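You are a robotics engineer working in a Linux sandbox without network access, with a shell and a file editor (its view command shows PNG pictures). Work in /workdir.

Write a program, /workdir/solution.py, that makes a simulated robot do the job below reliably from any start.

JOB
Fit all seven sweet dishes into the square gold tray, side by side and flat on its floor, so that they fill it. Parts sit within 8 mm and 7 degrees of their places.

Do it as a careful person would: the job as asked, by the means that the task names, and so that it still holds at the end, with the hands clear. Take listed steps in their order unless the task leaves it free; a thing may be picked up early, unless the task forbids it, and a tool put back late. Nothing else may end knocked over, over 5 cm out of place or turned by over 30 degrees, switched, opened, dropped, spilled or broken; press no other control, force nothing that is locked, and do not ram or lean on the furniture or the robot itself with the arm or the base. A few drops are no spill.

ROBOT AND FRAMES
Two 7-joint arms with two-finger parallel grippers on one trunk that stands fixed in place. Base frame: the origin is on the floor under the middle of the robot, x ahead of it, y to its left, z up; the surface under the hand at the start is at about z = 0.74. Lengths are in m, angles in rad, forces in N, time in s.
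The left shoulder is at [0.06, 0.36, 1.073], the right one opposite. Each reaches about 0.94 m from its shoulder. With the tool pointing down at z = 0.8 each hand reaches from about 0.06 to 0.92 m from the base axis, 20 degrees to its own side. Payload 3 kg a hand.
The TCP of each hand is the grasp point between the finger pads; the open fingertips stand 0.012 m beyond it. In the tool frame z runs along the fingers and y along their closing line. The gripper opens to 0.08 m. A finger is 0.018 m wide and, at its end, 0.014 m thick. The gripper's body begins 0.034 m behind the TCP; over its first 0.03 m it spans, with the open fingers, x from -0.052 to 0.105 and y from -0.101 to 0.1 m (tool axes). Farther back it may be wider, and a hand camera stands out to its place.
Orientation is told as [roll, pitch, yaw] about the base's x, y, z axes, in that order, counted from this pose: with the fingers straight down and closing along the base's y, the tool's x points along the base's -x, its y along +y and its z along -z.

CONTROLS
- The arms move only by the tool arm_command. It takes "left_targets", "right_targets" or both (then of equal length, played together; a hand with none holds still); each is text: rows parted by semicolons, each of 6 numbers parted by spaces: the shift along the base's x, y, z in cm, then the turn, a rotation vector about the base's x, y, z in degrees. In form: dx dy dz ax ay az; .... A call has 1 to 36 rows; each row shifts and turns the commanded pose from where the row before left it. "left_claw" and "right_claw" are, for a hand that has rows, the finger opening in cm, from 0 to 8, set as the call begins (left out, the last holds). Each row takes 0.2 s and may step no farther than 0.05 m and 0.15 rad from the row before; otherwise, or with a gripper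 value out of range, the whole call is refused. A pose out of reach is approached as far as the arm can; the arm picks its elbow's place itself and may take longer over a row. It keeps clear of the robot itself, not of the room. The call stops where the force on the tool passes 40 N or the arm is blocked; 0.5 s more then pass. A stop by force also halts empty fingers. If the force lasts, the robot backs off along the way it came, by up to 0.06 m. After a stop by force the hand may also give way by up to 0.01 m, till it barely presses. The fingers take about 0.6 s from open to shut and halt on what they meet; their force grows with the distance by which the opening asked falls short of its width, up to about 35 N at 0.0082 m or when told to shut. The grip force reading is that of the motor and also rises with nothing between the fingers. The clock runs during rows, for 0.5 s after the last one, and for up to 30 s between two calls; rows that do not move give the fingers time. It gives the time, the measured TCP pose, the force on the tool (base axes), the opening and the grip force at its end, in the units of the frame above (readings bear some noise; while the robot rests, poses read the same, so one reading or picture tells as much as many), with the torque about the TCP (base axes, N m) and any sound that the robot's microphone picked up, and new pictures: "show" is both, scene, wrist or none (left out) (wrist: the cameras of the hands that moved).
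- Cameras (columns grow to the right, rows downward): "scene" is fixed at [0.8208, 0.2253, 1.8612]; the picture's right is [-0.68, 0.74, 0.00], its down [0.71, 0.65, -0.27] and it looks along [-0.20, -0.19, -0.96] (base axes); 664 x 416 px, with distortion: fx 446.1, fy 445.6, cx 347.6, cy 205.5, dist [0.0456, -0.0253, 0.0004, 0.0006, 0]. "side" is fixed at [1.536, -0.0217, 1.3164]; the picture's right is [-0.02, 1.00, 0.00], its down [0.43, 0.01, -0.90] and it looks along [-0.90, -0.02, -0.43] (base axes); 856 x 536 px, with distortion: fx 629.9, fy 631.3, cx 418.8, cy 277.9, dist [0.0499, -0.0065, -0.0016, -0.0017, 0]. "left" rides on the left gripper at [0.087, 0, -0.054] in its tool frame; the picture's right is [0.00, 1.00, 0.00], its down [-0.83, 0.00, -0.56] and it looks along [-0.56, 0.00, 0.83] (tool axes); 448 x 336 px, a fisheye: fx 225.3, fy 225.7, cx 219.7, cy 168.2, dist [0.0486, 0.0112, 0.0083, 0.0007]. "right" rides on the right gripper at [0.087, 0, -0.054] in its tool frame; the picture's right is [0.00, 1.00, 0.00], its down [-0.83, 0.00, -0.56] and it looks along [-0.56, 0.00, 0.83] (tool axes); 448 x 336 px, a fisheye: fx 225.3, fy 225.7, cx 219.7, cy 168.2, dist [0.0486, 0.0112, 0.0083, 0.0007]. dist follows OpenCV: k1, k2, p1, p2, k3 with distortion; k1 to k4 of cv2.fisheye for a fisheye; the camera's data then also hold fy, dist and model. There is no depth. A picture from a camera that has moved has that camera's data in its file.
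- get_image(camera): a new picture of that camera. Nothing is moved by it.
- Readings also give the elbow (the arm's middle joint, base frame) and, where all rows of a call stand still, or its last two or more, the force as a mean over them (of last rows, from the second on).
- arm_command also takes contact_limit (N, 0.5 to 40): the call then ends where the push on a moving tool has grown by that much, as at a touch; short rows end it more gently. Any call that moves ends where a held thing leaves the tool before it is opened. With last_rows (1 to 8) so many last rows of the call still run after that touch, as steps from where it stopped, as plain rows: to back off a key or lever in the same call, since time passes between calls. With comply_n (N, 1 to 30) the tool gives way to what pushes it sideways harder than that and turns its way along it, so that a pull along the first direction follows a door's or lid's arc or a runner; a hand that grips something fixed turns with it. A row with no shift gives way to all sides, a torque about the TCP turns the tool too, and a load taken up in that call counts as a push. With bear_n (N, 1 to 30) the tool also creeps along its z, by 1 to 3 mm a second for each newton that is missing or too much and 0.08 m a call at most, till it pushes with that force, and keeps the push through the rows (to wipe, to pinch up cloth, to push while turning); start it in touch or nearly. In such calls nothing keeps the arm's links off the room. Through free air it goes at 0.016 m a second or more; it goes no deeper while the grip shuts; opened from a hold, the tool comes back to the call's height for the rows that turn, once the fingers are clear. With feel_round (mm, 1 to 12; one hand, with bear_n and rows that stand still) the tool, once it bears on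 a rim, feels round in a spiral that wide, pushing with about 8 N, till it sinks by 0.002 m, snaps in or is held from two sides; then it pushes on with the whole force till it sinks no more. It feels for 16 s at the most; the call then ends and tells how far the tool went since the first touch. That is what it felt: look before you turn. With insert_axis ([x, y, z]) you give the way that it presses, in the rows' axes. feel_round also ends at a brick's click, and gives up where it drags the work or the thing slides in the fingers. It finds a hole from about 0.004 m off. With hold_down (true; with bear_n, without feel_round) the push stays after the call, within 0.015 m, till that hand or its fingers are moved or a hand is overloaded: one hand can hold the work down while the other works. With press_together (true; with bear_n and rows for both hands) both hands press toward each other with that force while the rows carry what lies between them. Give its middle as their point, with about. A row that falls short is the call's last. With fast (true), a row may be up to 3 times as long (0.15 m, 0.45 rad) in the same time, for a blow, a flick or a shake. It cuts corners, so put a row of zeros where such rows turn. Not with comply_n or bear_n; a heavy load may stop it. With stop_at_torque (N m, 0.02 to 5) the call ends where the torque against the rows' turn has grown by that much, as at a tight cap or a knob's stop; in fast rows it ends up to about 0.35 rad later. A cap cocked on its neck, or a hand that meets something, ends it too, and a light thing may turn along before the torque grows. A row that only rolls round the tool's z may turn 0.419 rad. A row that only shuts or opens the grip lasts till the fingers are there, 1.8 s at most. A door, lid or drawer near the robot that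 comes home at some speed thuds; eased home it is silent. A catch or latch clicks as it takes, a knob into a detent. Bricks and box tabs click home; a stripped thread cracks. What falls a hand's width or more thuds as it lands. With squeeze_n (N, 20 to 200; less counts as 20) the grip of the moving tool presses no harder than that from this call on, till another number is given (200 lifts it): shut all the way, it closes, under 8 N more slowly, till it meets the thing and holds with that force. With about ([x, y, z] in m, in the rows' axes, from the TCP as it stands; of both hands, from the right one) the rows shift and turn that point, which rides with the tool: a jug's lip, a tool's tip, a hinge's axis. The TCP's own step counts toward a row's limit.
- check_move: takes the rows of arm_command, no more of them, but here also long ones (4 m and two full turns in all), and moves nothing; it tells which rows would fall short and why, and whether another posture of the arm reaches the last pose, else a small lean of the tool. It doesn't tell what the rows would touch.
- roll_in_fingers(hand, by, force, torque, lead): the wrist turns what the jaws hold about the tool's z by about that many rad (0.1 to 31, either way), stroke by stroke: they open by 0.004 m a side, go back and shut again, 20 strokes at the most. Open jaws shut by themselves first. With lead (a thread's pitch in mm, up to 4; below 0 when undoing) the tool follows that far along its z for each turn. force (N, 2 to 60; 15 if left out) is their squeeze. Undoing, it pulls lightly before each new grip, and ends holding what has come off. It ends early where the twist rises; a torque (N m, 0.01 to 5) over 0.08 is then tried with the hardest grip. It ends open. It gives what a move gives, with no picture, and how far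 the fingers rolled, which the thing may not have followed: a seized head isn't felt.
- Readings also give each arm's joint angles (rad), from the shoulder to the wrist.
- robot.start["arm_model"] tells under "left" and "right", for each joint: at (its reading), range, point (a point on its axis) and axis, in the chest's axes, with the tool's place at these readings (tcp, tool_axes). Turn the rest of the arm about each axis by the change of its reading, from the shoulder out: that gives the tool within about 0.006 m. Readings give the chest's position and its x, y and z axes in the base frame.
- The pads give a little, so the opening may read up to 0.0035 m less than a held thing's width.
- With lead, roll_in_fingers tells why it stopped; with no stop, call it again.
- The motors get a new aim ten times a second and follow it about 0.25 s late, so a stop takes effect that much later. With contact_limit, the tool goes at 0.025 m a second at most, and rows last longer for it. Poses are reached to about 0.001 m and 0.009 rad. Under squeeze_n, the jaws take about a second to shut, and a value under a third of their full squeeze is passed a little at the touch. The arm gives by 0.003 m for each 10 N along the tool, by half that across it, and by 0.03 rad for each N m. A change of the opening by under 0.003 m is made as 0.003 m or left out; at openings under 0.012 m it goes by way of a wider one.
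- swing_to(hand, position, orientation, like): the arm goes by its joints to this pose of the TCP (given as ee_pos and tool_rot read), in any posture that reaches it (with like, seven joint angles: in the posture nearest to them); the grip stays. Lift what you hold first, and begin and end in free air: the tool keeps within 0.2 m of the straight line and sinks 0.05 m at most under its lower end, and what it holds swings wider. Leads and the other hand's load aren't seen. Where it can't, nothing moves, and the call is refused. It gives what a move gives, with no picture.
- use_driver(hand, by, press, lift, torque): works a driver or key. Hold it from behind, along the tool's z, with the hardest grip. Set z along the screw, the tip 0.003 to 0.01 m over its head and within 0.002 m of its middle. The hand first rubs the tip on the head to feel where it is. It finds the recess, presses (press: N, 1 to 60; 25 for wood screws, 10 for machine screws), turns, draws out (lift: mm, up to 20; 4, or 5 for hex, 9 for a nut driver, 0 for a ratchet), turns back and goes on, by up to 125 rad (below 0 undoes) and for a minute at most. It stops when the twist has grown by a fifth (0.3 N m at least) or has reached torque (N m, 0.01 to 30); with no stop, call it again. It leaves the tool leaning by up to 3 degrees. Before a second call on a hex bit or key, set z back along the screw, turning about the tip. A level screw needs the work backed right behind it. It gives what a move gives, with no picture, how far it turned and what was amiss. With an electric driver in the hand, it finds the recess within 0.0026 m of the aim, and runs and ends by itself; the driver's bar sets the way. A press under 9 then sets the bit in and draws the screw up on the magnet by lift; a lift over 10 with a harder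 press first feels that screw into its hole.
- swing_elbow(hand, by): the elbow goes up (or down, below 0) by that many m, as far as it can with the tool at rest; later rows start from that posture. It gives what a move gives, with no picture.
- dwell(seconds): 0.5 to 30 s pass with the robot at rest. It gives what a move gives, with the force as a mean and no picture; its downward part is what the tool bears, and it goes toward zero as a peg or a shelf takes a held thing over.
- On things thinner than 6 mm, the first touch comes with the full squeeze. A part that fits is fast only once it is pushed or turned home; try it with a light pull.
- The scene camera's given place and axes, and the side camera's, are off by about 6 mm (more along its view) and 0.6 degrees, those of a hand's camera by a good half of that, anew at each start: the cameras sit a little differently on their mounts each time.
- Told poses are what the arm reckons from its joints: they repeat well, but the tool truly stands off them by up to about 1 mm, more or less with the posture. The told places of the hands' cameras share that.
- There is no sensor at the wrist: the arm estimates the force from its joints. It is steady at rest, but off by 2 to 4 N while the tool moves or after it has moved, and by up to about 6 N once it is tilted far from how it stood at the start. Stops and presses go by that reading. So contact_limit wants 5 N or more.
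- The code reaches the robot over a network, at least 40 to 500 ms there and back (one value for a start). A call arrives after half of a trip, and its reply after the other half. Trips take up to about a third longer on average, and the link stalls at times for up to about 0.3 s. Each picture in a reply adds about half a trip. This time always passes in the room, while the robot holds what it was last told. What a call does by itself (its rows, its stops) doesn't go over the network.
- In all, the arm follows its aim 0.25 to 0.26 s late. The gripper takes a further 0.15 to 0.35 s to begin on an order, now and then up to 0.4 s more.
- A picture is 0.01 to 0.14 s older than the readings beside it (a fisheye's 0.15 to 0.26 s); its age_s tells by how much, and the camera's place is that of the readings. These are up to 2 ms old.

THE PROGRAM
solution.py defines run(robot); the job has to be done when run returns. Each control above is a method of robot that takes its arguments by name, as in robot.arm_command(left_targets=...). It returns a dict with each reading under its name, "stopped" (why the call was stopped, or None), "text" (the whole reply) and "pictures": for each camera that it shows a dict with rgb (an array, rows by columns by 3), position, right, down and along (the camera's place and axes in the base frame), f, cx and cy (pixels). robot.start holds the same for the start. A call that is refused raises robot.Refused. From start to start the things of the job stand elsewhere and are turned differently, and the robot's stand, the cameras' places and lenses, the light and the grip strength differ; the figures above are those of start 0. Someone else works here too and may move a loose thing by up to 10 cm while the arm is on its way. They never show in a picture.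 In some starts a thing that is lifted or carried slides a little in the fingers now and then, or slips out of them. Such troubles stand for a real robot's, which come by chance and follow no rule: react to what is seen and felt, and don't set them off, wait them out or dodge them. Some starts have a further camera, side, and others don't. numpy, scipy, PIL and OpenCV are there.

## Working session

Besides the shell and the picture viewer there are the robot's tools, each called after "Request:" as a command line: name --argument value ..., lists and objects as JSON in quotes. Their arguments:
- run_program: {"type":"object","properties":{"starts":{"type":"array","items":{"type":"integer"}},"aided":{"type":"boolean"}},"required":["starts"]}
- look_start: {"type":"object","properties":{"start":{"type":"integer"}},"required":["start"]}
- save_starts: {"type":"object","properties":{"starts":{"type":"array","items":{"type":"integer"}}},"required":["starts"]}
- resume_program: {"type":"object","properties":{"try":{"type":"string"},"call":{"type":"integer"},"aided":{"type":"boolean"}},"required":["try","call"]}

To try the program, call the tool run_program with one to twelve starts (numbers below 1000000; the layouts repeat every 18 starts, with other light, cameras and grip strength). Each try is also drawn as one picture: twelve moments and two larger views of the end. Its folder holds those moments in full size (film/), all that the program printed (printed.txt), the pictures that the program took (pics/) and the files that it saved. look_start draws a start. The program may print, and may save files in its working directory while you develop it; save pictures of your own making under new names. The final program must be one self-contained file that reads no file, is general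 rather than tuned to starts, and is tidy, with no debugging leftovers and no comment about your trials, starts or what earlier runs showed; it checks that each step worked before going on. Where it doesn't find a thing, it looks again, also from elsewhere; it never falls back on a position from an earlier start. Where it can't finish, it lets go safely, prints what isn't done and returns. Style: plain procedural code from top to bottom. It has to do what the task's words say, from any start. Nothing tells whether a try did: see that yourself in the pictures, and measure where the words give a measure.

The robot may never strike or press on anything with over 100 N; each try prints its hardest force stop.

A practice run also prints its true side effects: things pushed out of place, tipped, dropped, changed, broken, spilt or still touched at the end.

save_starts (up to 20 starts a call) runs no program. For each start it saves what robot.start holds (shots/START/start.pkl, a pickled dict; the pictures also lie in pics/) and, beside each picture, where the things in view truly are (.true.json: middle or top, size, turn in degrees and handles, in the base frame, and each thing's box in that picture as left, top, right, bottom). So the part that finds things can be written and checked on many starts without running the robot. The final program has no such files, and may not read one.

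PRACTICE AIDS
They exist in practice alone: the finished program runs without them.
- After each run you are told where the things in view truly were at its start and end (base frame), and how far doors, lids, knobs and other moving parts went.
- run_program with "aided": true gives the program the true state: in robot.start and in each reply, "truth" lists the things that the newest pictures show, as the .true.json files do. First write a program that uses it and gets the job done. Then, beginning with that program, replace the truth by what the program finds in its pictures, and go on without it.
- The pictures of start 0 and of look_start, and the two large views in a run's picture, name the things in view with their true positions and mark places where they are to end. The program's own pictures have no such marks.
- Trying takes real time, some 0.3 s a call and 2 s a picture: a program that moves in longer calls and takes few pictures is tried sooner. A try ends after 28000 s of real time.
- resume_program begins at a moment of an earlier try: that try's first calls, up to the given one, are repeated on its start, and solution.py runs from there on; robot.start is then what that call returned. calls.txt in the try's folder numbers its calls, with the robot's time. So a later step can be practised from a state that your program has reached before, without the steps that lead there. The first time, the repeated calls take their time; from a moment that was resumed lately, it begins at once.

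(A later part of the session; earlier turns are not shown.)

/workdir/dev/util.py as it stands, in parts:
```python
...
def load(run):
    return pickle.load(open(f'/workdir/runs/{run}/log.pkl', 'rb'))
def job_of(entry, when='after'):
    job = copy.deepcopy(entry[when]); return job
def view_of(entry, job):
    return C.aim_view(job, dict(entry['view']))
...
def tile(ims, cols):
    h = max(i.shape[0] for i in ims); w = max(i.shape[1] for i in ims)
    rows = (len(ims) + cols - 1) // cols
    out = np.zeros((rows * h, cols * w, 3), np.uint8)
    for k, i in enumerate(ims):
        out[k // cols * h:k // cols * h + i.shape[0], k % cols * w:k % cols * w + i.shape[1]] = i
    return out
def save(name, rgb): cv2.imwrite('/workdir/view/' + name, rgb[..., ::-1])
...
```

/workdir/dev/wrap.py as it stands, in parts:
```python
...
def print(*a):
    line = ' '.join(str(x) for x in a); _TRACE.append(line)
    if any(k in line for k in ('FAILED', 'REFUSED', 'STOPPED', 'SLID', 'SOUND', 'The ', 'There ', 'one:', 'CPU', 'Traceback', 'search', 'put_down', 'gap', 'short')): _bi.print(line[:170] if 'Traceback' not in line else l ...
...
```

```bash
cd /workdir; sed -n 830,1220p dev/core.py; cat dev/wrap.py dev/util.py
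```

```text
    others = others_than(job, dish)
    dishes = [other for other in others if other is not job['tray']]
    found = [{**dish, 'pose': pose} for pose in (levelled(job, dish['pose']), job['tray']['pose'] @ dish['slot'])]
    for level in (job['table'], job['table'] + TRAY_FLOOR):
        found += find_outlines(views, [dish['kind']], pose_at((*place[:2], level + DISH_HEIGHT)), (0.22, 0.22), 4)
    poses = [thing['pose'] for thing in found if stands(job, thing) and clearance(thing, dishes) > -0.006]
    best = best_fit(job, dish['kind'], poses, views, SLIDING, WIDE, others, least_points=80)
    if best['support'] < SURE:
        return False
    dish.update(pose=best['pose'], lost=False, searches=0)
    dish['seated'] = is_in_slot(job, dish)
    return True


def search(job, thing):
    """Look for a lost thing round the place where it was last; from the second time on also on the whole table."""
    def refind(views, place):
        return refind_tray(job, views, place) if thing is job['tray'] else refind_dish(job, thing, views, place)

    thing['searches'] += 1
    turns = (-0.7, 0.7) if thing['searches'] == 1 else (-1.4, 0, 1.4)
    if refind(views_of(job, thing['pose'][:3, 3], 0.21, turns), thing['pose'][:3, 3]):
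        return True
    if thing['searches'] == 1 or job['held']:
        return False
    views = sweep(job, 0.4 * (thing['searches'] - 2))
    return any(refind(views, np.array([x, y])) for x in (0.42, 0.6, 0.78) for y in (-0.4, -0.18, 0.04, 0.26, 0.48))


# ---------------------------------------------------------------- planning

def slot_poses(job, quarter_turns):
    """The seven slots in the tray's frame: mirrored to suit the slanted dish, and turned."""
    mirror = -1 if any(dish['kind'] == 'back-slanted' for dish in job['dishes']) else 1
    spread = 1 + (TRAY_HALF - TRAY_WALL - 2 * UNIT) / (2 * UNIT) / 2
    return [(kind, flat_pose(0, 0, 0, quarter_turns * np.pi / 2)
             @ flat_pose(mirror * x * UNIT * spread, y * UNIT * spread, TRAY_FLOOR, mirror * np.radians(yaw)))
            for kind, x, y, yaw in SLOTS]


def grasp_pose(quarter_turns, pitch=0.0, roll=0.0):
    """The tool's pose in a dish's frame, with the pads on two faces of the knob."""
    return tool_down((0, 0, KNOB_Z), quarter_turns * np.pi / 2, pitch) @ pose_at(turn=(roll, 0, 0))


def pose_cost(job, hand, tool, knobs):
    """How ill a pose of the tool suits an arm; from 100 on it is out of reach or would touch something."""
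    lengths = [stretch(hand, pose) for pose in (tool, raised(tool, CARRY))]
    if max(lengths) > ARM_LENGTH - 0.003 or abs(spin(hand, tool)) > SPIN_RANGE - 0.15:
        return 100.0
    cost = 2 * max(0, 1 - (ARM_LENGTH - max(lengths)) / 0.025) + 0.3 * max(lengths)
    cost += 3 * max(0, abs(spin(hand, tool)) - 1.9) ** 2 + 0.05 * spin(hand, tool) ** 2
    points = apply(tool, HAND_POINTS)
    if len(job['obstacles']):
        clear = np.linalg.norm(points[:, None, :2] - job['obstacles'], axis=2).min()
        cost += 10 * max(0, 1 - clear / 0.04) ** 2 + 100 * (clear < 0.012)
    for top in knobs:
        cost += 100 * ((np.linalg.norm(points[:, :2] - top[:2], axis=1) < 0.03) & (points[:, 2] < top[2] + 0.003)).any()
    beyond = np.abs(points[:, 1] - job['middle']).max() - 0.5  # room that no view has shown to be free
    return cost + 40 * max(0, beyond)


def knob_tops(poses):
    return [apply(pose, np.array([0, 0, KNOB_Z + KNOB / 2])) for pose in poses]


def grasp_options(job, dish, goals, neighbours):
    """Ways to take a dish to one of the goals, the best first."""
    around = knob_tops([other['pose'] for other in job['dishes'] if other is not dish])
    ahead = knob_tops(neighbours)
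    options = []
    for hand, quarter, pitch in itertools.product(HANDS, range(4), np.radians([0, -7, 7, -13, 13, -19, 19, -25, 25])):
        taking, roll = min((pose_cost(job, hand, dish['pose'] @ grasp_pose(quarter, pitch, roll), around)
                            + 50 * abs(roll), roll) for roll in np.radians([0, -3, 3, -6, 6, -9, 9]))
        if taking >= 100:
            continue
        for goal, turn in itertools.product(goals, range(SYMMETRY[dish['kind']])):
            goal = goal @ flat_pose(0, 0, 0, 2 * np.pi * turn / SYMMETRY[dish['kind']])
            cost = taking + pose_cost(job, hand, goal @ grasp_pose(quarter, pitch), ahead) + 10 * abs(pitch)
            cost += 8 * dish['failed'].count((hand, quarter))
            if cost < 100:
                options.append({'cost': cost, 'hand': hand, 'quarter': quarter, 'pitch': pitch, 'roll': roll, 'goal': goal})
    return sorted(options, key=lambda option: option['cost'])


def choose_slots(job):
    """Give each dish its slot, in that turn of the pattern which suits the arms best."""
    dishes = sorted(job['dishes'], key=lambda dish: [kind for kind, *_ in SLOTS].index(dish['kind'].replace('back-', '')))
    plans = []
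    for quarter_turns in range(4):
        slots = slot_poses(job, quarter_turns)
        places = [job['tray']['pose'] @ pose for _, pose in slots]
        costs = {}
        for (i, dish), (j, (kind, _)) in itertools.product(enumerate(dishes), enumerate(slots)):
            if dish['kind'].endswith(kind):
                options = grasp_options(job, dish, [places[j]], places[:j] + places[j + 1:])
                costs[i, j] = options[0]['cost'] if options else 30
                costs[i, j] += 2 * apart(dish['pose'], places[j])[0]
        for order in itertools.permutations(range(len(slots))):
            if all(pair in costs for pair in enumerate(order)):
                plans.append((sum(costs[pair] for pair in enumerate(order)), [slots[j][1] for j in order]))
    for dish, slot in zip(dishes, min(plans, key=lambda plan: plan[0])[1]):
        dish['slot'] = slot
    job['dishes'] = dishes


def best_place(job, dish):
    """The pose in the tray that leaves most room round this dish and those to come, and the gap round it."""
    into_tray = inverse(job['tray']['pose'])
    fixed = [footprint(other['kind'], into_tray @ other['pose']) for other in job['dishes']
             if other['seated'] and other is not dish]
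    loose = [dish] + [other for other in job['dishes'] if not other['seated'] and other is not dish]

    def poses(shifts):
        return [pose_at((x / 1000, y / 1000, 0)) @ other['slot'] @ flat_pose(0, 0, 0, yaw / 60)
                for other, (x, y, yaw) in zip(loose, shifts.reshape(-1, 3))]

    def gaps(foot, neighbours):
        return np.concatenate([TRAY_HALF - TRAY_WALL - np.abs(foot).ravel()]
                              + [distance_outside(foot, other) for other in neighbours]
                              + [distance_outside(other, foot) for other in neighbours])

    def crowding(shifts):
        feet = [footprint(other['kind'], pose) for other, pose in zip(loose, poses(shifts))]
        all_gaps = np.concatenate([gaps(foot, fixed + feet[:i]) for i, foot in enumerate(feet)])
        return np.log(np.exp(-all_gaps / 0.0006).sum()) + 0.002 * shifts @ shifts

    pose = poses(minimize(crowding, np.zeros(3 * len(loose)), options={'maxiter': 15, 'eps': 1e-3}).x)[0]
    return pose, gaps(footprint(dish['kind'], pose), fixed).min()


def free_places(job, dish):
    """Poses on the table with room all round for a dish, the nearest to the arms' middle first."""
    low, high = job['area']
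    others = others_than(job, dish)
    spots = itertools.product(np.arange(low[0], high[0], 0.04), np.arange(low[1], high[1], 0.04))
    for x, y in sorted(spots, key=lambda spot: np.hypot(spot[0] - 0.56, (spot[1] - job['middle']) / 2)):
        for yaw in np.arange(8) * np.pi / 4:
            place = {'kind': dish['kind'], 'pose': flat_pose(x, y, job['table'], yaw)}
            foot = footprint(dish['kind'], place['pose'])
            if ((foot > low).all() and (foot < high).all() and clearance(place, others) > 0.015
                    and (distance_outside(job['obstacles'], foot) > 0.03).all()):
                yield place['pose']


# ---------------------------------------------------------------- handling a dish

def carry_height(job, dish, goal):
    """The height for a dish's underside on its way: higher where it would pass close to an obstacle."""
    way = np.linspace(dish['pose'][:2, 3], goal[:2, 3], 30)
    radius = np.linalg.norm(FOOT[dish['kind']], axis=1).max()
    close = len(job['obstacles']) and np.linalg.norm(way[:, None] - job['obstacles'], axis=2).min() < radius + 0.02
    return max(job['table'] + (0.125 if close else CARRY), dish['pose'][2, 3] + 0.06 * np.sin(tilt_of(dish['pose'])))


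def choose_grasp(job, dish, goals):
    """The best way to take a dish to one of the goals that the arm says it can follow."""
    seated = [other['pose'] for other in job['dishes'] if other['seated']]
    for option in grasp_options(job, dish, goals, seated)[:12]:
        height = carry_height(job, dish, option['goal'])
        taking = dish['pose'] @ grasp_pose(option['quarter'], option['pitch'], option['roll'])
        setting = option['goal'] @ grasp_pose(option['quarter'], option['pitch'])
        way = [at_level(taking, height + KNOB_Z), taking, at_level(taking, height + KNOB_Z),
               at_level(setting, height + KNOB_Z), setting]
        park(job, HANDS[1 - HANDS.index(option['hand'])])
        if can_follow(job, option['hand'], way):
            return option
    return None


def pick(job, dish, option):
    """Take a dish by its knob, after a last look at it; tells whether it is in the fingers."""
    hand = option['hand']
    grasp = grasp_pose(option['quarter'], option['pitch'], option['roll'])
    dish['failed'].append((hand, option['quarter']))
    if not travel(job, hand, dish['pose'] @ raised(grasp, 0.032)):
        return False
    if not confirm(job, dish, [look(job, hand)], SLIDING, WIDE):
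        print(f"The {dish['kind']} dish is no longer seen where it was.")
        dish['failed'].clear()
        lose(dish)
        return False
    above = dish['pose'] @ raised(grasp, 0.032)
    if apart(above, job['aim'][hand])[0] > 0.003 and not move(job, hand, above):
        return False
    if not creep(job, hand, dish['pose'] @ grasp, 0.003):
        lose(dish)
        return False
    error = inverse(tool_pose(job, hand)) @ dish['pose'] @ grasp
    set_fingers(job, hand, 0)
    if not holds_knob(job, hand):
        lose(dish)
        return False
    # The pads centre the knob and square it up; only what lies in their plane is left of the error.
    error = pose_at(error[:3, 3] * (1, 0, 1), turn_of(error) * (0, 1, 0))
    dish.update(hand=hand, grip=error @ inverse(grasp_pose(option['quarter'], option['pitch'])))
    dish.update(seated=False, failed=[])
    job['held'] = dish
    return True


def still_held(job, dish):
    """Tells whether a dish is still in the fingers, and keeps its pose up to date."""
    if job['held'] is dish:
        dish['pose'] = tool_pose(job, dish['hand']) @ dish['grip']
        if not holds_knob(job, dish['hand']):
            print(f"The {dish['kind']} dish slipped out of the fingers.")
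            job['held'] = None
            lose(dish)
    return job['held'] is dish


def carry(job, dish, goal):
    """Lift the held dish and take it above a pose; tells whether it got there."""
    hand, height = dish['hand'], carry_height(job, dish, goal)
    there = (rise(job, hand, height + KNOB_Z) and holds_knob(job, hand)
             and move(job, hand, at_level(goal, height) @ inverse(dish['grip'])))
    return still_held(job, dish) and there


def measure_grip(job, dish, view):
    """See how the held dish sits in the fingers, where it may have slid or swung."""
    tool, others = view['tool'], others_than(job, dish)
    best = best_fit(job, dish['kind'], [tool @ dish['grip']], [view], IN_FINGERS, WIDE, others, tool)
    if best['support'] < 0.85:
        slides = itertools.product((-0.006, 0, 0.006), (-0.006, 0, 0.006), np.radians(range(-24, 25, 8)))
        poses = [tool @ pose_at((x, 0, z), (0, swing, 0)) @ dish['grip'] for x, z, swing in slides]
        slid = best_fit(job, dish['kind'], poses, [view], IN_FINGERS, WIDE, others, tool)
        best = slid if slid['support'] > best['support'] + 0.1 else best
    if best['support'] > SURE:
        dish.update(pose=best['pose'], grip=inverse(tool) @ best['pose'])


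def lower(job, dish, goal, step):
    """Line the held dish up over a pose and creep down to it; tells whether it got there untouched."""
    hand, target = dish['hand'], goal @ inverse(dish['grip'])
    there = move(job, hand, at_level(target, max(job['aim'][hand][2, 3], target[2, 3])), 0.01) and creep(job, hand, target, step)
    return still_held(job, dish) and there


def look_while_lowering(job, dish):
    """Measure the held dish, the tray and the dishes in it; tells whether all are accounted for."""
    view = look(job, dish['hand'])
    if not still_held(job, dish):
        return False
    measure_grip(job, dish, view)
    return watch_tray(job, [view])


def set_in_tray(job, dish, turn):
    """Bring the held dish down on the tray's floor in steps, with a look after each; tells whether it got there."""
    def goal(height):
        return raised(job['tray']['pose'] @ best_place(job, dish)[0] @ turn, height)

    for _ in range(4):
        if (carry(job, dish, job['tray']['pose'] @ dish['slot'] @ turn) and look_while_lowering(job, dish)
                and lower(job, dish, goal(DISH_HEIGHT + 0.007), 0.004) and look_while_lowering(job, dish)):
            lower(job, dish, goal(-0.0003), 0.002)
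            if still_held(job, dish):
                measure_grip(job, dish, look(job, dish['hand']))
                if stands(job, dish):
                    return True
        if not still_held(job, dish) or any(other['lost'] and other['searches'] == 0 for other in job['dishes']):
            return False
        if job['tray']['lost'] and not (search(job, job['tray']) or search(job, job['tray'])):
            return False
    return False


def put_down(job, dish):
    """Set the held dish on a free part of the table or, failing that, on what lies below it."""
    hand, tried = dish['hand'], []
    knobs = knob_tops([other['pose'] for other in job['dishes'] if other is not dish])
    for place in free_places(job, dish):
        if len(tried) == 4 or not still_held(job, dish):
            break
        if (pose_cost(job, hand, place @ inverse(dish['grip']), knobs) < 5
                and all(apart(place, other)[0] > 0.07 for other in tried)):
            tried.append(place)
            if carry(job, dish, place):
                measure_grip(job, dish, look(job, hand))
                lower(job, dish, raised(place, -0.0003), 0.003)
                if still_held(job, dish) and stands(job, dish):
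                    return
    if still_held(job, dish):
        lower(job, dish, levelled(job, dish['pose']), 0.002)


def let_go(job, dish):
    """Open the fingers, rise and see how the dish stands."""
    hand = dish['hand']
    job['held'] = None
    set_fingers(job, hand, OPENING_CM)
    rise(job, hand, job['aim'][hand][2, 3] + 0.06)
    if not dish['lost']:
        dish['pose'] = levelled(job, dish['pose'])
        view = look(job, hand)
        if confirm(job, dish, [view], SLIDING, NARROW):
            dish['seated'] = is_in_slot(job, dish)
        else:
            lose(dish)
        watch_tray(job, [view])


def bring(job, dish):
    """One attempt to take a dish to its slot or, where the arms can't do that in one go, to a better place."""
    slot = job['tray']['pose'] @ dish['slot']
    direct = choose_grasp(job, dish, [slot])
    option = direct or choose_grasp(job, dish, list(itertools.islice(free_places(job, dish), 32)))
    if option is None:
        print(f"There is no way to take the {dish['kind']} dish.")
    elif not pick(job, dish, option):
        set_fingers(job, option['hand'], OPENING_CM)
    else:
        if not (direct and set_in_tray(job, dish, inverse(slot) @ option['goal'])):
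            put_down(job, dish)
        let_go(job, dish)


# ---------------------------------------------------------------- the job

def next_dish(job):
    """The dish to move next: one that lies astray in the tray, or one that crowds the next, or the next."""
    waiting = [dish for dish in job['dishes'] if not dish['seated'] and not dish['lost'] and dish['tries'] < 8]
    if not waiting:
        return None
    dish = min(waiting, key=lambda dish: clearance(dish, [job['tray']]) > 0)
    seated = [other for other in job['dishes'] if other['seated'] and other['tries'] < 4]
    if seated and clearance(dish, [job['tray']]) > 0 and best_place(job, dish)[1] < 0.001:
        return max(seated, key=lambda other: np.abs(
            footprint(other['kind'], other['pose']).mean(0) - footprint(other['kind'], job['tray']['pose'] @ other['slot']).mean(0)).max())
    return dish


def inspect(job):
    """Look at the tray from three sides, and see that each dish in it lies level on the floor and in its slot."""
    views = views_of(job, job['tray']['pose'][:3, 3], 0.19, (-1.2, 0, 1.2))
    if not watch_tray(job, views):
        return False
    seated = [dish for dish in job['dishes'] if dish['seated']]
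    for dish in seated:
        seen = best_fit(job, dish['kind'], [dish['pose']], views, FREE, NARROW, others_than(job, dish))
        if seen['support'] < SURE or not is_in_slot(job, {**dish, **seen}):
            print(f"The {dish['kind']} dish is not seen flat in its slot.")
            lose(dish)
    return all(dish['seated'] for dish in seated)


def fill_tray(job):
    """Work till all dishes are seen in their slots or nothing more can be done; tells whether they were."""
    inspections = 0
    for _ in range(60):
        lost = [thing for thing in [job['tray']] + job['dishes'] if thing['lost'] and thing['searches'] < 3]
        if lost:
            search(job, lost[0])
            continue
        if job['tray']['lost'] or inspections == 4:
            break
        dish = next_dish(job)
        if dish is not None:
            dish['tries'] += 1
            bring(job, dish)
        elif inspect(job):
            return all(dish['seated'] for dish in job['dishes'])
        else:
            inspections += 1
    return False


def run(robot):
    job = {'robot': robot, 'reading': robot.start, 'table': TABLE_Z, 'middle': 0.09, 'dishes': [], 'held': None}
    job['aim'] = {hand: tool_pose(job, hand) for hand in HANDS}
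    for hand in HANDS:
        set_fingers(job, hand, OPENING_CM)
    if not any(survey(job, yaw) for yaw in (0.0, 0.45, -0.45)):
        report = 'Not done: the tray and the seven dishes were not all found, so nothing was moved.'
    else:
        choose_slots(job)
        if fill_tray(job):
            report = 'Done: all seven dishes lie flat in the tray, side by side.'
        else:
            left_out = ', '.join(dish['kind'] for dish in job['dishes'] if not dish['seated'])
            report = f"Not done: the last check of the tray failed. Dishes not in their places: {left_out or 'none seen'}."
    for hand in HANDS:
        park(job, hand)
    print(report)


# ================= development wrapper (never part of the final program)
import pickle as _pk, time as _tm, traceback as _tb, copy as _cp
_LOG = []
_TRACE = []
import builtins as _bi
def print(*a):
    line = ' '.join(str(x) for x in a); _TRACE.append(line)
    if any(k in line for k in ('FAILED', 'REFUSED', 'STOPPED', 'SLID', 'SOUND', 'The ', 'There ', 'one:', 'CPU', 'Traceback', 'search', 'put_down', 'gap', 'short')): _bi.print(line[:170] if 'Traceback' not in line else line)
_run, _look, _move, _confirm, _best_fit, _measure_grip = run, look, move, confirm, best_fit, measure_grip
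def _fmt(p): return '(%.4f %.4f %.4f yaw %.1f tilt %.1f)' % (*p[:3, 3], np.degrees(yaw_of(p)), np.degrees(tilt_of(p)))
def _state(job):
    return _cp.deepcopy({k: job.get(k) for k in ('tray', 'dishes', 'mount', 'table', 'obstacles', 'area', 'held', 'middle')})
_JOB = {}
def look(job, camera):
    _JOB['job'] = job
    if _LOG: _LOG[-1]['after'] = _state(job)
    v = _look(job, camera)
    import sys as _s
    who = _s._getframe(1).f_code.co_name
    _LOG.append({'view': {k: x for k, x in v.items() if k != 'image'}, 'before': _state(job), 't': job['reading']['t'], 'truth': _JOB.get('truth'), 'who': who})
    if who not in ('sweep', 'circle_tray'): print('  look', len(_LOG) - 1, who, camera, 't', job['reading']['t'])
    return v
def move(job, hand, goal, step=0.04, **o):
    if 'hook' in globals(): hook(job, hand, goal, step, o)
    ok = _move(job, hand, goal, step, **o)
    r = job['reading']
    if not ok or o:
        t = tool_pose(job, hand)
        print('  move', hand, 't', r['t'], 'ok' if ok else 'FAILED', 'err', np.round((t - goal)[:3, 3] * 1000, 1), '%.2f deg' % np.degrees(apart(t, goal)[1]), 'at', r[hand + '_ee_pos'], 'F', r[hand + '_wrist_force'], 'w', r[hand + '_width'], '' if ok else [l for l in r['text'].split('\n') if 'stopped' in l or 'reach' in l])
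    snd = [l for l in r['text'].split('\n') if 'sound' in l or 'heard' in l]
    if snd: print('  SOUND', snd)
    return ok
def best_fit(*a, **k):
    b = _best_fit(*a, **k); _JOB['s'] = (b['support'], b['points'], len(a[2])); return b
def confirm(job, thing, views, play, reaches):
    last = thing['pose']; ok = _confirm(job, thing, views, play, reaches)
    d = (thing['pose'] - last)[:3, 3] * 1000
    if ok is not True or play is not RESTING or np.abs(d).max() > 1.0 or _JOB['s'][0] < 0.75:
        if _JOB['s'][1] >= 20 or play is not RESTING or thing['kind'] == 'tray':
            print('    confirm', thing['kind'], ok, '%.2f n %d' % _JOB['s'][:2], 'd', np.round(d, 1), '%.1f' % np.degrees(yaw_of(inverse(last) @ thing['pose'])))
    return ok
def measure_grip(job, dish, view):
    last = dish['grip']; _measure_grip(job, dish, view)
    e = dish['grip'] @ inverse(last)
    big = np.abs(e[:3, 3]).max() > 0.0015 or np.abs(turn_of(e)).max() > 0.025
    print('    grip', dish['kind'], '%.2f n %d starts %d' % _JOB['s'], 'd', np.round(e[:3, 3] * 1000, 1), np.round(np.degrees(turn_of(e)), 1), 'SLID' if big else '')
def _traced(name, show):
    f = globals().get(name)
    if f is None: return
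    def g(*a, **k):
        t = _tm.process_time(); r = f(*a, **k)
        out = show(a, r)
        if out is not None: print(name, '%.1fs' % (_tm.process_time() - t), out)
        return r
    globals()[name] = g
_traced('survey', lambda a, r: '%s table %.4f mounts %s obstacles %d\n' % (r, a[0]['table'], {h: np.round(np.r_[m[:3] * 1000, np.degrees(m[3:])], 2).tolist() for h, m in a[0]['mount'].items()}, len(a[0].get('obstacles', []))) + '\n'.join('   %s %s like %.2f sup %.2f' % (d['kind'], _fmt(d['pose']), d.get('likeness', 0), d.get('support', 0)) for d in [a[0].get('tray')] + a[0]['dishes'] if d))
_traced('choose_slots', lambda a, r: '')
_traced('choose_grasp', lambda a, r: '%s goals %d %s' % (a[1]['kind'], len(a[2]), r and {k: (round(float(v), 2) if not isinstance(v, str) else v) for k, v in r.items() if k != 'goal'}))
_traced('best_place', lambda a, r: '%s gap %.1f mm' % (a[1]['kind'], r[1] * 1000) if r[1] < 0.002 else None)
_traced('search', lambda a, r: '%s %s %s sup %.2f' % (a[1]['kind'], r, _fmt(a[1]['pose']), _JOB['s'][0]))
_traced('stands', lambda a, r: None if a[0]['held'] is not a[1] else '%s %s' % (r, np.round(np.percentile(apply(a[1]['pose'], at_height(FOOT[a[1]['kind']], 0))[:, 2] - ground_at(a[0], a[1]['pose'][:3, 3]), [0, 100]) * 1000, 1)))
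_traced('put_down', lambda a, r: a[1]['kind'])
_traced('inspect', lambda a, r: r)
_traced('bring', lambda a, r: '=== %s seated %s lost %s %s' % (a[1]['kind'], a[1]['seated'], a[1]['lost'], _fmt(a[1]['pose'])))
_watch = watch_tray
def watch_tray(job, views):
    last = job['tray']['pose']; r = _watch(job, views); d = (job['tray']['pose'] - last)[:2, 3] * 1000
    if np.abs(d).max() > 0.8: print('    tray shift', np.round(d, 1))
    return r
class _Robot:
    def __init__(s, r): s.r = r; s.start = r.start; s.Refused = r.Refused
    def __getattr__(s, n):
        def f(**k):
            try: out = getattr(s.r, n)(**k)
            except s.Refused as e:
                print('  REFUSED', n, str(e)[:300]); raise
            if n == 'swing_to' and out['stopped']: print('  SWING STOPPED', out['stopped'], out[k['hand'] + '_ee_pos'], out[k['hand'] + '_elbow'])
            if n != 'check_move' and 'right_elbow' in out: _JOB['elbow'] = min(_JOB.get('elbow', (0, 0)), (out['right_elbow'][1], out['t']))
            if n == 'get_image': _JOB['truth'] = out.get('truth')
            if n == 'check_move' and 'short' in out['text']: print('  check:', out['text'][:260])
            return out
        return f
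def run(robot):
    try:
        _run(_Robot(robot))
    except Exception:
        print(_tb.format_exc())
    if _LOG: _LOG[-1]['after'] = _state(_JOB['job'])
    _pk.dump(_LOG, open('log.pkl', 'wb'))
    print('CPU %.0f s' % _tm.process_time(), 'elbow', _JOB.get('elbow'))
    open('trace.txt', 'w').write('\n'.join(_TRACE))
import sys, pickle, copy
sys.path.insert(0, '/workdir/dev')
import numpy as np, cv2
import core as C
def load(run):
    return pickle.load(open(f'/workdir/runs/{run}/log.pkl', 'rb'))
def job_of(entry, when='after'):
    job = copy.deepcopy(entry[when]); return job
def view_of(entry, job):
    return C.aim_view(job, dict(entry['view']))
def crop(view, pts, pad=25, scale=4, img=None):
    px = C.project(view, pts)
    lo = np.clip(px.min(0) - pad, 0, None).astype(int); hi = np.minimum(px.max(0) + pad, view['rgb'].shape[1::-1]).astype(int)
    im = (view['rgb'] if img is None else img)[lo[1]:hi[1], lo[0]:hi[0]]
    im = cv2.resize(im, None, fx=scale, fy=scale, interpolation=cv2.INTER_CUBIC)
    return np.ascontiguousarray(im), lambda p: ((np.asarray(p) - lo + 0.5) * scale - 0.5)
def tile(ims, cols):
    h = max(i.shape[0] for i in ims); w = max(i.shape[1] for i in ims)
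    rows = (len(ims) + cols - 1) // cols
    out = np.zeros((rows * h, cols * w, 3), np.uint8)
    for k, i in enumerate(ims):
        out[k // cols * h:k // cols * h + i.shape[0], k % cols * w:k % cols * w + i.shape[1]] = i
    return out
def save(name, rgb): cv2.imwrite('/workdir/view/' + name, rgb[..., ::-1])
def overlay(thing, view, others, scale=3, reach=3, gain=1.4):
    pts = C.apply(thing['pose'], np.vstack([C.at_height(C.FOOT[thing['kind']], z) for z in (0, 0.025)]))
    im, f = crop(view, pts, 10, scale)
    im = np.clip(im * gain, 0, 255).astype(np.uint8)
    e = C.measure_edges(thing, view, others, reach)
    if e is not None:
        for p, a, o, s in zip(e['pixel'], e['across'], e['offset'], e['strength']):
            q = f(p + a * o); p = f(p)
            col = (255, 0, 0) if s < 0.015 else ((0, 255, 0) if abs(o) < 1.3 else (255, 0, 255))
            cv2.line(im, tuple(np.round(p).astype(int)), tuple(np.round(q).astype(int)), col, 1)
            cv2.circle(im, tuple(np.round(q).astype(int)), 1, col, -1)
    return im
```

```bash
cd /workdir; cat runs/013_start16/trace.txt | cut -c1-220; grep -h "^survey" runs/01[23]*/trace.txt | cut -c1-200
```

```text
  look 14 survey scene t 77.9
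survey 15.0s True table 0.7372 mounts {'left': [-0.45, -0.25, 1.37, 0.11, 0.42, 0.12], 'right': [-2.51, 0.82, -5.38, -0.09, 0.09, -0.32]} obstacles 140
   tray (0.6382 0.0427 0.7372 yaw 8.8 tilt 0.0) like 0.98 sup 0.00
   large (0.6245 0.2458 0.7368 yaw -0.4 tilt 0.0) like 0.95 sup 0.93
   medium (0.5297 -0.4233 0.7373 yaw 177.7 tilt 0.0) like 0.87 sup 1.00
   slanted (0.7691 -0.2916 0.7374 yaw 128.2 tilt 0.0) like 0.85 sup 0.99
   square (0.6223 0.4780 0.7374 yaw 10.4 tilt 0.0) like 1.00 sup 0.83
   large (0.5532 -0.1904 0.7372 yaw 154.0 tilt 0.0) like 0.92 sup 0.91
   small (0.7261 0.4413 0.7372 yaw -125.6 tilt 0.0) like 0.86 sup 0.90
   small (0.3677 0.3912 0.7373 yaw -142.1 tilt 0.0) like 0.78 sup 0.80
choose_slots 4.9s 
choose_grasp 0.1s large goals 1 {'cost': 0.52, 'hand': 'left', 'quarter': 0.0, 'pitch': 0.0, 'roll': 0.0}
  look 15 pick left t 99.5
    confirm large False 0.01 n 236 d [0. 0. 0.] 0.0
The large dish is no longer seen where it was.
bring 0.2s === large seated False lost True (0.6245 0.2458 0.7368 yaw -0.4 tilt 0.0)
  look 16 views_of left t 106.2
  look 17 views_of left t 111.0
search 1.8s large True (0.6365 0.3048 0.7372 yaw -2.8 tilt 0.0) sup 0.98
choose_grasp 0.1s large goals 1 {'cost': 0.51, 'hand': 'left', 'quarter': 0.0, 'pitch': 0.0, 'roll': 0.0}
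  look 18 pick left t 117.0
    confirm large True 1.00 n 234 d [0.6 0.9 0. ] 0.2
  move left t 121.0 ok err [-0.  -0.1 -0.2] 0.13 deg at [0.637, 0.3056, 0.783] F [0.5, 1.0, 2.5] w 0.0314 
  look 19 look_while_lowering left t 130.1
    grip large 0.99 n 164 starts 1 d [ 0.1 -0.1 -0.9] [-0.  -0.3 -0. ] 
The tray is no longer seen where it was.
  look 20 views_of left t 137.6
  look 21 views_of left t 143.1
search 1.5s tray True (0.6378 0.0420 0.7372 yaw 8.6 tilt 0.0) sup 0.82
  look 22 look_while_lowering left t 151.0
    grip large 0.99 n 164 starts 1 d [-0.1 -0.   0. ] [-0.1 -0.1 -0.1] 
  move left t 156.9 ok err [ 0.4 -0.1 -0.3] 0.22 deg at [0.6265, 0.1157, 0.8219] F [1.1, 0.7, -0.4] w 0.016 
  look 23 look_while_lowering left t 156.9
    grip large 0.99 n 164 starts 1 d [-0.3 -0.1  0.3] [0.  0.2 0.1] 
  move left t 163.9 ok err [ 0.  -0.2  1.2] 0.42 deg at [0.6264, 0.1155, 0.7914] F [1.0, -0.2, 1.9] w 0.016 
  look 24 set_in_tray left t 163.9
    grip large 0.97 n 130 starts 1 d [0.4 0.1 0.3] [-0.2 -0.1 -0.1] 
stands 0.0s True [0.1 1.4]
  look 25 let_go left t 167.5
    confirm large True 0.97 n 181 d [ 0.3 -0.3  0. ] -0.1
bring 3.1s === large seated True lost False (0.6271 0.1152 0.7452 yaw -171.3 tilt 0.0)
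choose_grasp 0.2s large goals 1 {'cost': 0.43, 'hand': 'right', 'quarter': 2.0, 'pitch': 0.0, 'roll': 0.0}
  look 26 pick right t 178.4
    confirm large True 1.00 n 233 d [0.4 0.4 0. ] -0.0
  move right t 182.4 ok err [-0.   0.2  0.2] 0.22 deg at [0.5536, -0.1898, 0.7834] F [0.3, 1.2, -1.4] w 0.0323 
  look 27 look_while_lowering right t 189.9
    grip large 0.97 n 180 starts 1 d [ 0.7 -0.2  0.4] [ 0.4 -0.3  0.4] 
    tray shift [-0.1  1.6]
  move right t 195.7 ok err [-0.  -0.1  0.3] 0.15 deg at [0.5637, 0.0336, 0.8241] F [3.3, 1.0, -3.3] w 0.016 
  look 28 look_while_lowering right t 195.7
    grip large 1.00 n 179 starts 1 d [ 0.1 -0.2  0.2] [ 0.2 -0.1 -0. ] 
    tray shift [0.4 0.9]
  move right t 202.6 ok err [0.1 0.1 0.1] 0.22 deg at [0.564, 0.0347, 0.7918] F [1.8, 1.9, -3.0] w 0.016 
  look 29 set_in_tray right t 202.6
    grip large 1.00 n 137 starts 1 d [-0.2 -0.  -0.3] [ 0.   0.1 -0. ] 
stands 0.0s True [-0.   0.4]
  look 30 let_go right t 206.3
    confirm large True 1.00 n 182 d [ 0.   0.1 -0. ] -0.1
bring 1.5s === large seated True lost False (0.5646 0.0347 0.7452 yaw -81.4 tilt 0.0)
choose_grasp 0.1s medium goals 1 {'cost': 1.88, 'hand': 'right', 'quarter': 1.0, 'pitch': 0.0, 'roll': 0.0}
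  look 31 pick right t 215.2
    confirm medium True 0.93 n 176 d [-0.5  0.8  0. ] -0.0
  move right t 219.2 ok err [ 0.5 -0.2 -0. ] 0.09 deg at [0.5297, -0.4228, 0.7833] F [3.5, 1.1, -1.2] w 0.032 
  look 32 look_while_lowering right t 225.9
    grip medium 0.99 n 135 starts 1 d [ 0.5 -0.2 -1.4] [0.3 0.  0.3] 
    tray shift [-0.7 -2. ]
  move right t 231.7 ok err [ 0.1 -0.3  0.2] 0.24 deg at [0.7235, -0.0201, 0.8221] F [2.0, 1.9, -2.8] w 0.0157 
  look 33 look_while_lowering right t 231.7
    grip medium 0.99 n 136 starts 1 d [-0.1 -0.   0.6] [ 0.1 -0.1 -0. ] 
  move right t 238.7 ok err [0.1 0.6 1.5] 0.08 deg at [0.7235, -0.0191, 0.7916] F [3.7, 2.3, 0.8] w 0.0157 
  look 34 set_in_tray right t 238.7
    grip medium 0.98 n 135 starts 1 d [-0.2  0.   0. ] [-0.  -0.1 -0. ] 
stands 0.0s True [1.  1.2]
  look 35 let_go right t 242.6
    confirm medium True 0.89 n 135 d [ 0.5 -0.1  0. ] 0.4
bring 1.2s === medium seated True lost False (0.7237 -0.0190 0.7452 yaw -126.1 tilt 0.0)
choose_grasp 0.1s slanted goals 1 {'cost': 0.37, 'hand': 'right', 'quarter': 3.0, 'pitch': 0.0, 'roll': 0.0}
  look 36 pick right t 250.8
    confirm slanted True 0.97 n 173 d [ 1.   0.8 -0. ] 0.2
  move right t 254.8 ok err [-0.3 -0.1 -0. ] 0.13 deg at [0.7698, -0.2909, 0.7834] F [2.1, 0.0, 0.8] w 0.0317 
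  look 37 look_while_lowering right t 260.8
    grip slanted 1.00 n 131 starts 1 d [-0.1 -0.5  0.3] [0.2 0.5 0.3] 
    tray shift [0.1 1.4]
  move right t 266.3 ok err [0.2 0.1 0.2] 0.26 deg at [0.6232, -0.0428, 0.8237] F [2.9, 0.3, -2.3] w 0.0157 
  look 38 look_while_lowering right t 266.3
    grip slanted 1.00 n 125 starts 1 d [ 0.2 -0.2  0.2] [-0.1 -0.2 -0. ] 
  move right t 273.4 ok err [-0.2 -0.1  0.3] 0.22 deg at [0.6227, -0.0428, 0.7917] F [2.0, 1.4, -1.2] w 0.0157 
  look 39 set_in_tray right t 273.4
    grip slanted 1.00 n 120 starts 1 d [-0.5 -0.2  0.3] [ 0.  -0.2 -0.1] 
stands 0.0s True [-0.4 -0.2]
  look 40 let_go right t 276.8
    confirm slanted True 1.00 n 139 d [ 0.3 -0.7 -0. ] 0.5
    confirm large None 0.51 n 51 d [0. 0. 0.] 0.0
bring 1.1s === slanted seated True lost False (0.6236 -0.0427 0.7452 yaw -170.9 tilt 0.0)
choose_grasp 0.2s square goals 1 {'cost': 1.18, 'hand': 'left', 'quarter': 1.0, 'pitch': 0.0, 'roll': 0.0}
  look 41 pick left t 287.6
    confirm square None 0.59 n 155 d [0. 0. 0.] -0.0
The square dish is no longer seen where it was.
bring 0.3s === square seated False lost True (0.6223 0.4780 0.7374 yaw 10.4 tilt 0.0)
  look 42 views_of left t 296.3
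  look 43 views_of left t 301.0
search 1.8s square True (0.6219 0.4779 0.7372 yaw 9.7 tilt 0.0) sup 0.79
choose_grasp 0.2s square goals 1 {'cost': 1.15, 'hand': 'left', 'quarter': 1.0, 'pitch': 0.0, 'roll': 0.0}
  look 44 pick left t 307.9
    confirm square None 0.58 n 157 d [0. 0. 0.] -0.0
The square dish is no longer seen where it was.
bring 0.3s === square seated False lost True (0.6219 0.4779 0.7372 yaw 9.7 tilt 0.0)
  look 45 views_of left t 316.5
  look 46 views_of left t 321.1
search 1.1s square True (0.6219 0.4777 0.7372 yaw 9.7 tilt 0.0) sup 0.76
choose_grasp 0.1s square goals 1 {'cost': 1.15, 'hand': 'left', 'quarter': 1.0, 'pitch': 0.0, 'roll': 0.0}
  look 47 pick left t 327.1
    confirm square None 0.60 n 155 d [0. 0. 0.] 0.0
The square dish is no longer seen where it was.
bring 0.2s === square seated False lost True (0.6219 0.4777 0.7372 yaw 9.7 tilt 0.0)
  look 48 views_of left t 335.8
  look 49 views_of left t 340.4
search 1.7s square True (0.6218 0.4779 0.7372 yaw 9.8 tilt 0.0) sup 0.80
choose_grasp 0.1s square goals 1 {'cost': 1.15, 'hand': 'left', 'quarter': 1.0, 'pitch': 0.0, 'roll': 0.0}
  look 50 pick left t 346.9
    confirm square True 0.62 n 155 d [-0.  -0.5 -0. ] 0.6
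  move left t 350.9 ok err [-0.  -0.3  0.2] 0.17 deg at [0.6217, 0.4771, 0.7834] F [1.2, 1.5, 0.7] w 0.032 
  look 51 look_while_lowering left t 358.9
    grip square 0.94 n 113 starts 1 d [-2.9 -0.1 -0.4] [ 0.2 -0.3  0.2] SLID
    tray shift [ 0.6 -2.2]
  move left t 364.6 ok err [0.  0.2 0.1] 0.16 deg at [0.6915, 0.0518, 0.8231] F [0.9, 0.0, 1.1] w 0.0157 
  look 52 look_while_lowering left t 364.6
    grip square 0.95 n 100 starts 1 d [-0.2  0.1  0.5] [-0.1  0.1 -0. ] 
  move left t 371.2 ok err [ 0.1 -0.2  0.7] 0.14 deg at [0.6914, 0.0516, 0.7918] F [0.2, -0.6, 3.0] w 0.0157 
  look 53 set_in_tray left t 371.2
    grip square 0.91 n 92 starts 1 d [ 0.3 -0.2 -0.2] [-0.  -0.5  0.2] 
stands 0.0s True [0.2 1. ]
  look 54 let_go left t 374.9
    confirm square True 0.88 n 122 d [-0.   0.5  0. ] -0.1
bring 1.0s === square seated True lost False (0.6940 0.0497 0.7452 yaw -126.7 tilt 0.0)
choose_grasp 0.1s small goals 1 {'cost': 6.78, 'hand': 'left', 'quarter': 1.0, 'pitch': -0.12, 'roll': 0.0}
  look 55 pick left t 381.9
    confirm small True 1.00 n 104 d [ 0.9 -0.2  0. ] -0.2
  move left t 386.0 ok err [-0.3 -0.2 -0.1] 0.30 deg at [0.7267, 0.4409, 0.7831] F [1.7, 0.6, 1.8] w 0.0317 
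  look 56 look_while_lowering left t 394.1
    grip small 0.93 n 71 starts 63 d [ 2.4  0.  -1.5] [-0.4 -0.7  0.4] SLID
    confirm medium None 0.57 n 134 d [0. 0. 0.] 0.0
    confirm slanted True 0.76 n 138 d [-0.8 -1.5  0. ] -0.4
    tray shift [-2.1 -1.2]
  move left t 401.4 ok err [ 0.1 -0.3 -0.2] 0.23 deg at [0.7185, 0.1085, 0.8217] F [0.3, -0.4, 1.4] w 0.0157 
  look 57 look_while_lowering left t 401.4
    grip small 0.90 n 66 starts 63 d [-1.1 -0.1  0.5] [ 0.  -0.3  0.1] 
    tray shift [-0.9 -0. ]
  move left t 409.4 ok err [0.1 0.1 1.7] 0.10 deg at [0.719, 0.1085, 0.7916] F [0.2, 1.0, 5.2] w 0.0157 
  look 58 set_in_tray left t 409.4
    grip small 0.86 n 64 starts 1 d [-0.1 -0.   0.2] [ 0.1  1.5 -0.1] SLID
stands 0.0s True [0.3 1.8]
  look 59 let_go left t 413.1
    confirm small True 0.97 n 77 d [-0.5 -0.8 -0. ] 0.2
    confirm large None 0.54 n 52 d [0. 0. 0.] -0.0
    confirm medium None 0.49 n 135 d [0. 0. 0.] 0.0
bring 3.8s === small seated True lost False (0.7210 0.1087 0.7452 yaw 98.6 tilt 0.0)
choose_grasp 0.1s small goals 1 {'cost': 0.48, 'hand': 'left', 'quarter': 2.0, 'pitch': 0.0, 'roll': 0.0}
  look 60 pick left t 422.7
    confirm small True 1.00 n 95 d [ 0.5  2.4 -0. ] 0.4
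  move left t 426.7 ok err [-0.2 -0.1  0.1] 0.07 deg at [0.368, 0.3935, 0.7834] F [0.9, 0.3, 2.1] w 0.0317 
  look 61 look_while_lowering left t 436.8
    grip small 1.00 n 48 starts 1 d [-0.1 -0.  -0.3] [0.  0.6 0. ] 
    confirm large True 0.65 n 180 d [ 0.1  0.  -0. ] 0.1
    confirm square True 0.67 n 119 d [0.1 0.4 0. ] -0.1
  move left t 442.5 ok err [-0.4 -0.1  0. ] 0.24 deg at [0.6412, 0.0031, 0.8231] F [0.7, 0.8, 0.6] w 0.0157 
  look 62 look_while_lowering left t 442.5
    grip small 1.00 n 47 starts 1 d [ 0.3 -0.  -0.4] [ 0.  -0.2  0. ] 
    confirm large None 0.53 n 168 d [0. 0. 0.] -0.0
  move left t 449.4 ok err [ 0.4 -0.6  1.5] 0.29 deg at [0.6414, 0.0032, 0.7919] F [-1.2, -1.7, 3.9] w 0.0157 
  look 63 set_in_tray left t 449.4
    grip small 1.00 n 49 starts 1 d [ 0.2 -0.2  0.1] [ 0.2  0.2 -0. ] 
stands 0.0s True [0.8 1.4]
  look 64 let_go left t 453.1
    confirm small True 0.98 n 70 d [-0.  -0.9 -0. ] -0.4
    confirm large True 0.67 n 217 d [ 0.1 -0.3 -0. ] 0.1
    confirm square True 0.70 n 118 d [0.3 0.3 0. ] -0.1
bring 1.2s === small seated True lost False (0.6421 0.0028 0.7452 yaw 7.9 tilt 0.0)
  look 65 views_of left t 460.0
  look 66 views_of left t 464.6
  look 67 views_of left t 469.1
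    confirm medium True 0.90 n 386 d [1.4 0.2 0. ] -0.4
    tray shift [1.7 0.6]
inspect 1.2s True
Done: all seven dishes lie flat in the tray, side by side.
CPU 44 s elbow (-0.3789, 219.2)
survey 14.3s True table 0.7395 mounts {'left': [0.15, 0.87, 1.77, -0.11, 0.25, -0.37], 'right': [1.39, -3.22, -4.27, -0.46, -0.31, 0.21]} obstacles 242
survey 14.7s True table 0.7417 mounts {'left': [0.38, -0.76, 3.52, 0.16, -0.0, 0.13], 'right': [3.97, 0.78, -3.92, 0.12, -0.4, -0.15]} obstacles 219
survey 14.3s True table 0.7395 mounts {'left': [3.6, 2.32, -4.36, -0.0, 0.34, -0.2], 'right': [-2.03, -0.52, -0.43, 0.13, 0.26, -0.07]} obstacles 253
survey 15.0s True table 0.7393 mounts {'left': [-0.0, -0.65, 9.45, -0.35, -0.33, -0.37], 'right': [2.57, 1.61, -2.12, -0.29, 0.25, -0.26]} obstacles 236
survey 14.6s True table 0.7390 mounts {'left': [1.5, 0.01, 6.87, -0.04, 0.06, 0.05], 'right': [-0.26, -0.14, 2.98, -0.29, 0.29, 0.11]} obstacles 143
survey 14.6s True table 0.7388 mounts {'left': [-0.63, 0.54, -2.9, -0.01, 0.17, -0.11], 'right': [4.11, -4.32, 3.04, 0.06, 0.29, -0.03]} obstacles 176
survey 15.0s True table 0.7372 mounts {'left': [-0.45, -0.25, 1.37, 0.11, 0.42, 0.12], 'right': [-2.51, 0.82, -5.38, -0.09, 0.09, -0.32]} obstacles 140
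survey 14.8s True table 0.7407 mounts {'left': [-1.31, -1.12, -2.22, 0.12, -0.56, -0.13], 'right': [-1.07, 0.44, 8.41, -0.09, 0.06, 0.01]} obstacles 234
survey 15.5s True table 0.7413 mounts {'left': [-1.34, -1.06, 2.89, 0.11, -0.04, -0.22], 'right': [-1.24, -1.0, -1.11, -0.14, -0.38, 0.14]} obstacles 264
survey 14.2s True table 0.7381 mounts {'left': [-0.68, -3.38, 4.9, -0.11, 0.1, -0.11], 'right': [-1.56, 0.35, -2.02, -0.4, 0.11, -0.06]} obstacles 224
survey 14.6s True table 0.7398 mounts {'left': [-3.86, 0.31, 6.37, 0.32, 0.29, -0.07], 'right': [1.8, 3.99, 5.57, -0.4, 0.12, 0.06]} obstacles 194
survey 14.1s True table 0.7401 mounts {'left': [2.43, 2.04, -3.39, 0.12, 0.16, -0.17], 'right': [2.78, -1.74, -1.67, -0.13, 0.19, -0.07]} obstacles 258
```

```bash
cd /workdir; cat dev/t_tray.py; cat dev/t_group.py; grep -n "FAILED" -B6 -A6 runs/013_start4/trace.txt | cut -c1-220
```

```text
from util import *
import sys
rows=[]
orig=C.visible_edges
def make(role,gain):
    def ve(thing,view,others):
        edges,pose,eye=C.EDGES['tray'],thing['pose'],view['pose'][:3,3]
        points,fall,r=C.apply(pose,edges['point']),edges['fall']@pose[:3,:3].T,edges['role']
        rays=eye-points; rise=np.maximum(rays[:,2],1e-6); facing=(rays*fall).sum(1)/rise
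        use=(np.abs(facing)<1.5)&(np.linalg.norm(rays,axis=1)/rise<3)&(r==role)&~C.hidden(points,eye,thing,others)
        return points[use],fall[use],np.tile(gain,(use.sum(),1)),facing[use]
    return ve
data={}
for run in ('008_start2','008_start3','008_start12','008_start17'):
    L=load(run); tray0=job_of(L[15])['tray']
    for k,e in enumerate(L[:58]):
        if e['who'] not in('look_while_lowering','let_go','set_in_tray','views_of','circle_tray'): continue
        job=job_of(L[max(k,15)],'after'); v=view_of(e,job)
        others=[d for d in job['dishes'] if not d['lost']] if k>=15 else job_of(L[15],'before')['dishes']
        for name,role,gain in (('base',C.BASE,(1.,0,0,0)),('outer-y',C.OUTER,(1.,0,0,0)),('outer-b',C.OUTER,(0,1.,0,0)),('inner-b',C.INNER,(0,1.,0,0))):
            C.visible_edges=make(role,gain)
            m=C.measure_edges(tray0,v,others,4)
            if m is None: continue
            mm=m['offset']/np.linalg.norm(m['gradient'][:,:2],axis=1)*1000
            data.setdefault(name,[]).append(np.c_[m['side'],mm,m['strength']])
for name,d in data.items():
    d=np.vstack(d); print(name)
    for lo,hi in zip([-1.5,-1,-.5,-.25,-.1,-.03,.03,.08,.15,.25,.35,.5,.75,1],[-1,-.5,-.25,-.1,-.03,.03,.08,.15,.25,.35,.5,.75,1,1.5]):
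        s=d[(d[:,0]>lo)&(d[:,0]<=hi)]
        g=s[s[:,2]>0.03]
        if len(g)>10: print('  %5.2f %5.2f n %5d strong %.2f  offs pct'%(lo,hi,len(s),len(g)/len(s)),np.round(np.percentile(g[:,1],[5,25,50,75,95]),2),'str %.2f'%np.median(g[:,2]))
from util import *
import sys
# replay survey calibration, then single-view tray and group fits against poses fixed from the final views
for run in sys.argv[1:]:
    L=load(run); print(run)
    job=job_of(L[15],'before'); views=[view_of(e,job) for e in L[:14]]
    things=[job['tray']]+job['dishes']; m0=dict(job['mount']); p0=job['tray']['pose']
    C.fit(job,things,views,np.array([0.01,0.01,0.0004,C.FIXED,C.FIXED,0.1]),C.NARROW*2,things,calibrate=True)
    print(' tray change',np.round((job['tray']['pose']-p0)[:3,3]*1000,2),{h:np.round((job['mount'][h]-m0[h])*1000,2).tolist() for h in m0}, C.support(job['tray'],C.near_views(job['tray'],views),things))
    tray0=job['tray']; mount=job['mount']
    for k,e in enumerate(L[:58]):
        if e['who'] not in('look_while_lowering','let_go','set_in_tray'): continue
        j=job_of(e,'after'); j['mount']=mount; v=view_of(e,j)
        t=dict(tray0); others=[d for d in j['dishes'] if not d['lost']]
        C.fit(j,[t],[v],C.RESTING,C.NARROW,others)
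        s=C.support(t,[v],others)
        print('  ',k,e['who'][:6],e['view']['camera'][0],np.round((t['pose']-tray0['pose'])[:2,3]*1000,1),'%.2f'%np.degrees(C.yaw_of(C.inverse(tray0['pose'])@t['pose'])),'%.2f %d'%s)
67-  move right t 243.7 ok err [0.4 0.2 0.1] 0.20 deg at [0.8551, -0.305, 0.7867] F [2.1, 1.2, 0.5] w 0.0318 
68-  look 31 look_while_lowering right t 251.4
69-    grip slanted 1.00 n 98 starts 1 d [ 0.6 -0.  -0.7] [-0.1 -1.   0.2] 
70-  move right t 257.7 ok err [ 0.2  0.3 -0.3] 0.15 deg at [0.5766, -0.1582, 0.8259] F [1.9, 0.3, -1.1] w 0.0157 
71-  look 32 look_while_lowering right t 257.7
72-    grip slanted 0.95 n 98 starts 1 d [-0.4  0.  -0.6] [ 0.1 -0.8  0. ] 
73:  move right t 264.8 FAILED err [ 0.5 -0.1  2.2] 0.21 deg at [0.5773, -0.1584, 0.7954] F [1.2, 0.8, 0.6] w 0.0157 ["stopped in row 18 (right hand): the force on the tool changed by as much as was asked; the commanded 
74-  look 33 set_in_tray right t 264.8
75-    grip slanted 0.95 n 98 starts 1 d [ 1.  -0.  -0.4] [ 0.  -0.1 -0. ] 
76-stands 0.0s True [2.  2.3]
77-  look 34 let_go right t 269.0
78-    confirm slanted True 0.94 n 139 d [-0.3 -0.1 -0. ] -0.0
79-bring 1.1s === slanted seated True lost False (0.5767 -0.1603 0.7487 yaw 179.2 tilt 0.0)
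```

```bash
cd /workdir; cat > dev/t16.py <<'E'
from util import *
L=load('013_start16')
ims=[]
for k in (19,41,56,62):
    e=L[k]; job=job_of(e,'before'); v=view_of(e,job)
    ims.append(cv2.resize(v['rgb'],None,fx=1.8,fy=1.8,interpolation=cv2.INTER_CUBIC))
save('a.png',tile(ims,2))
for t in L[14]['truth']: print(t)
E
cd dev; python t16.py
```

```text
{'name': 'gold sweet tray', 'centre': [0.638, 0.044, 0.751], 'size': [0.234, 0.234, 0.022], 'yaw': 99.0, 'tilt': 0, 'foot_top_z': [0.74, 0.762]}
{'name': 'large teal dish', 'centre': [0.623, 0.264, 0.767], 'size': [0.201, 0.106, 0.054], 'yaw': 0.0, 'tilt': 0, 'foot_top_z': [0.74, 0.794]}
{'name': 'large teal dish', 'centre': [0.546, -0.205, 0.767], 'size': [0.201, 0.106, 0.054], 'yaw': 154.0, 'tilt': 0, 'foot_top_z': [0.74, 0.794]}
{'name': 'cream dish', 'centre': [0.529, -0.434, 0.767], 'size': [0.136, 0.074, 0.054], 'yaw': 178.0, 'tilt': 0, 'foot_top_z': [0.74, 0.794]}
{'name': 'slanted blue dish', 'centre': [0.769, -0.291, 0.767], 'size': [0.146, 0.053, 0.054], 'yaw': -52.0, 'tilt': 0, 'foot_top_z': [0.74, 0.794]}
{'name': 'small pink dish', 'centre': [0.731, 0.438, 0.767], 'size': [0.091, 0.051, 0.054], 'yaw': -125.0, 'tilt': 0, 'foot_top_z': [0.74, 0.794]}
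{'name': 'square yellow dish', 'centre': [0.621, 0.479, 0.767], 'size': [0.076, 0.076, 0.054], 'yaw': -170.0, 'tilt': 0, 'foot_top_z': [0.74, 0.794]}
{'name': 'small pink dish', 'centre': [0.372, 0.386, 0.767], 'size': [0.091, 0.051, 0.054], 'yaw': -142.0, 'tilt': 0, 'foot_top_z': [0.74, 0.794]}
```

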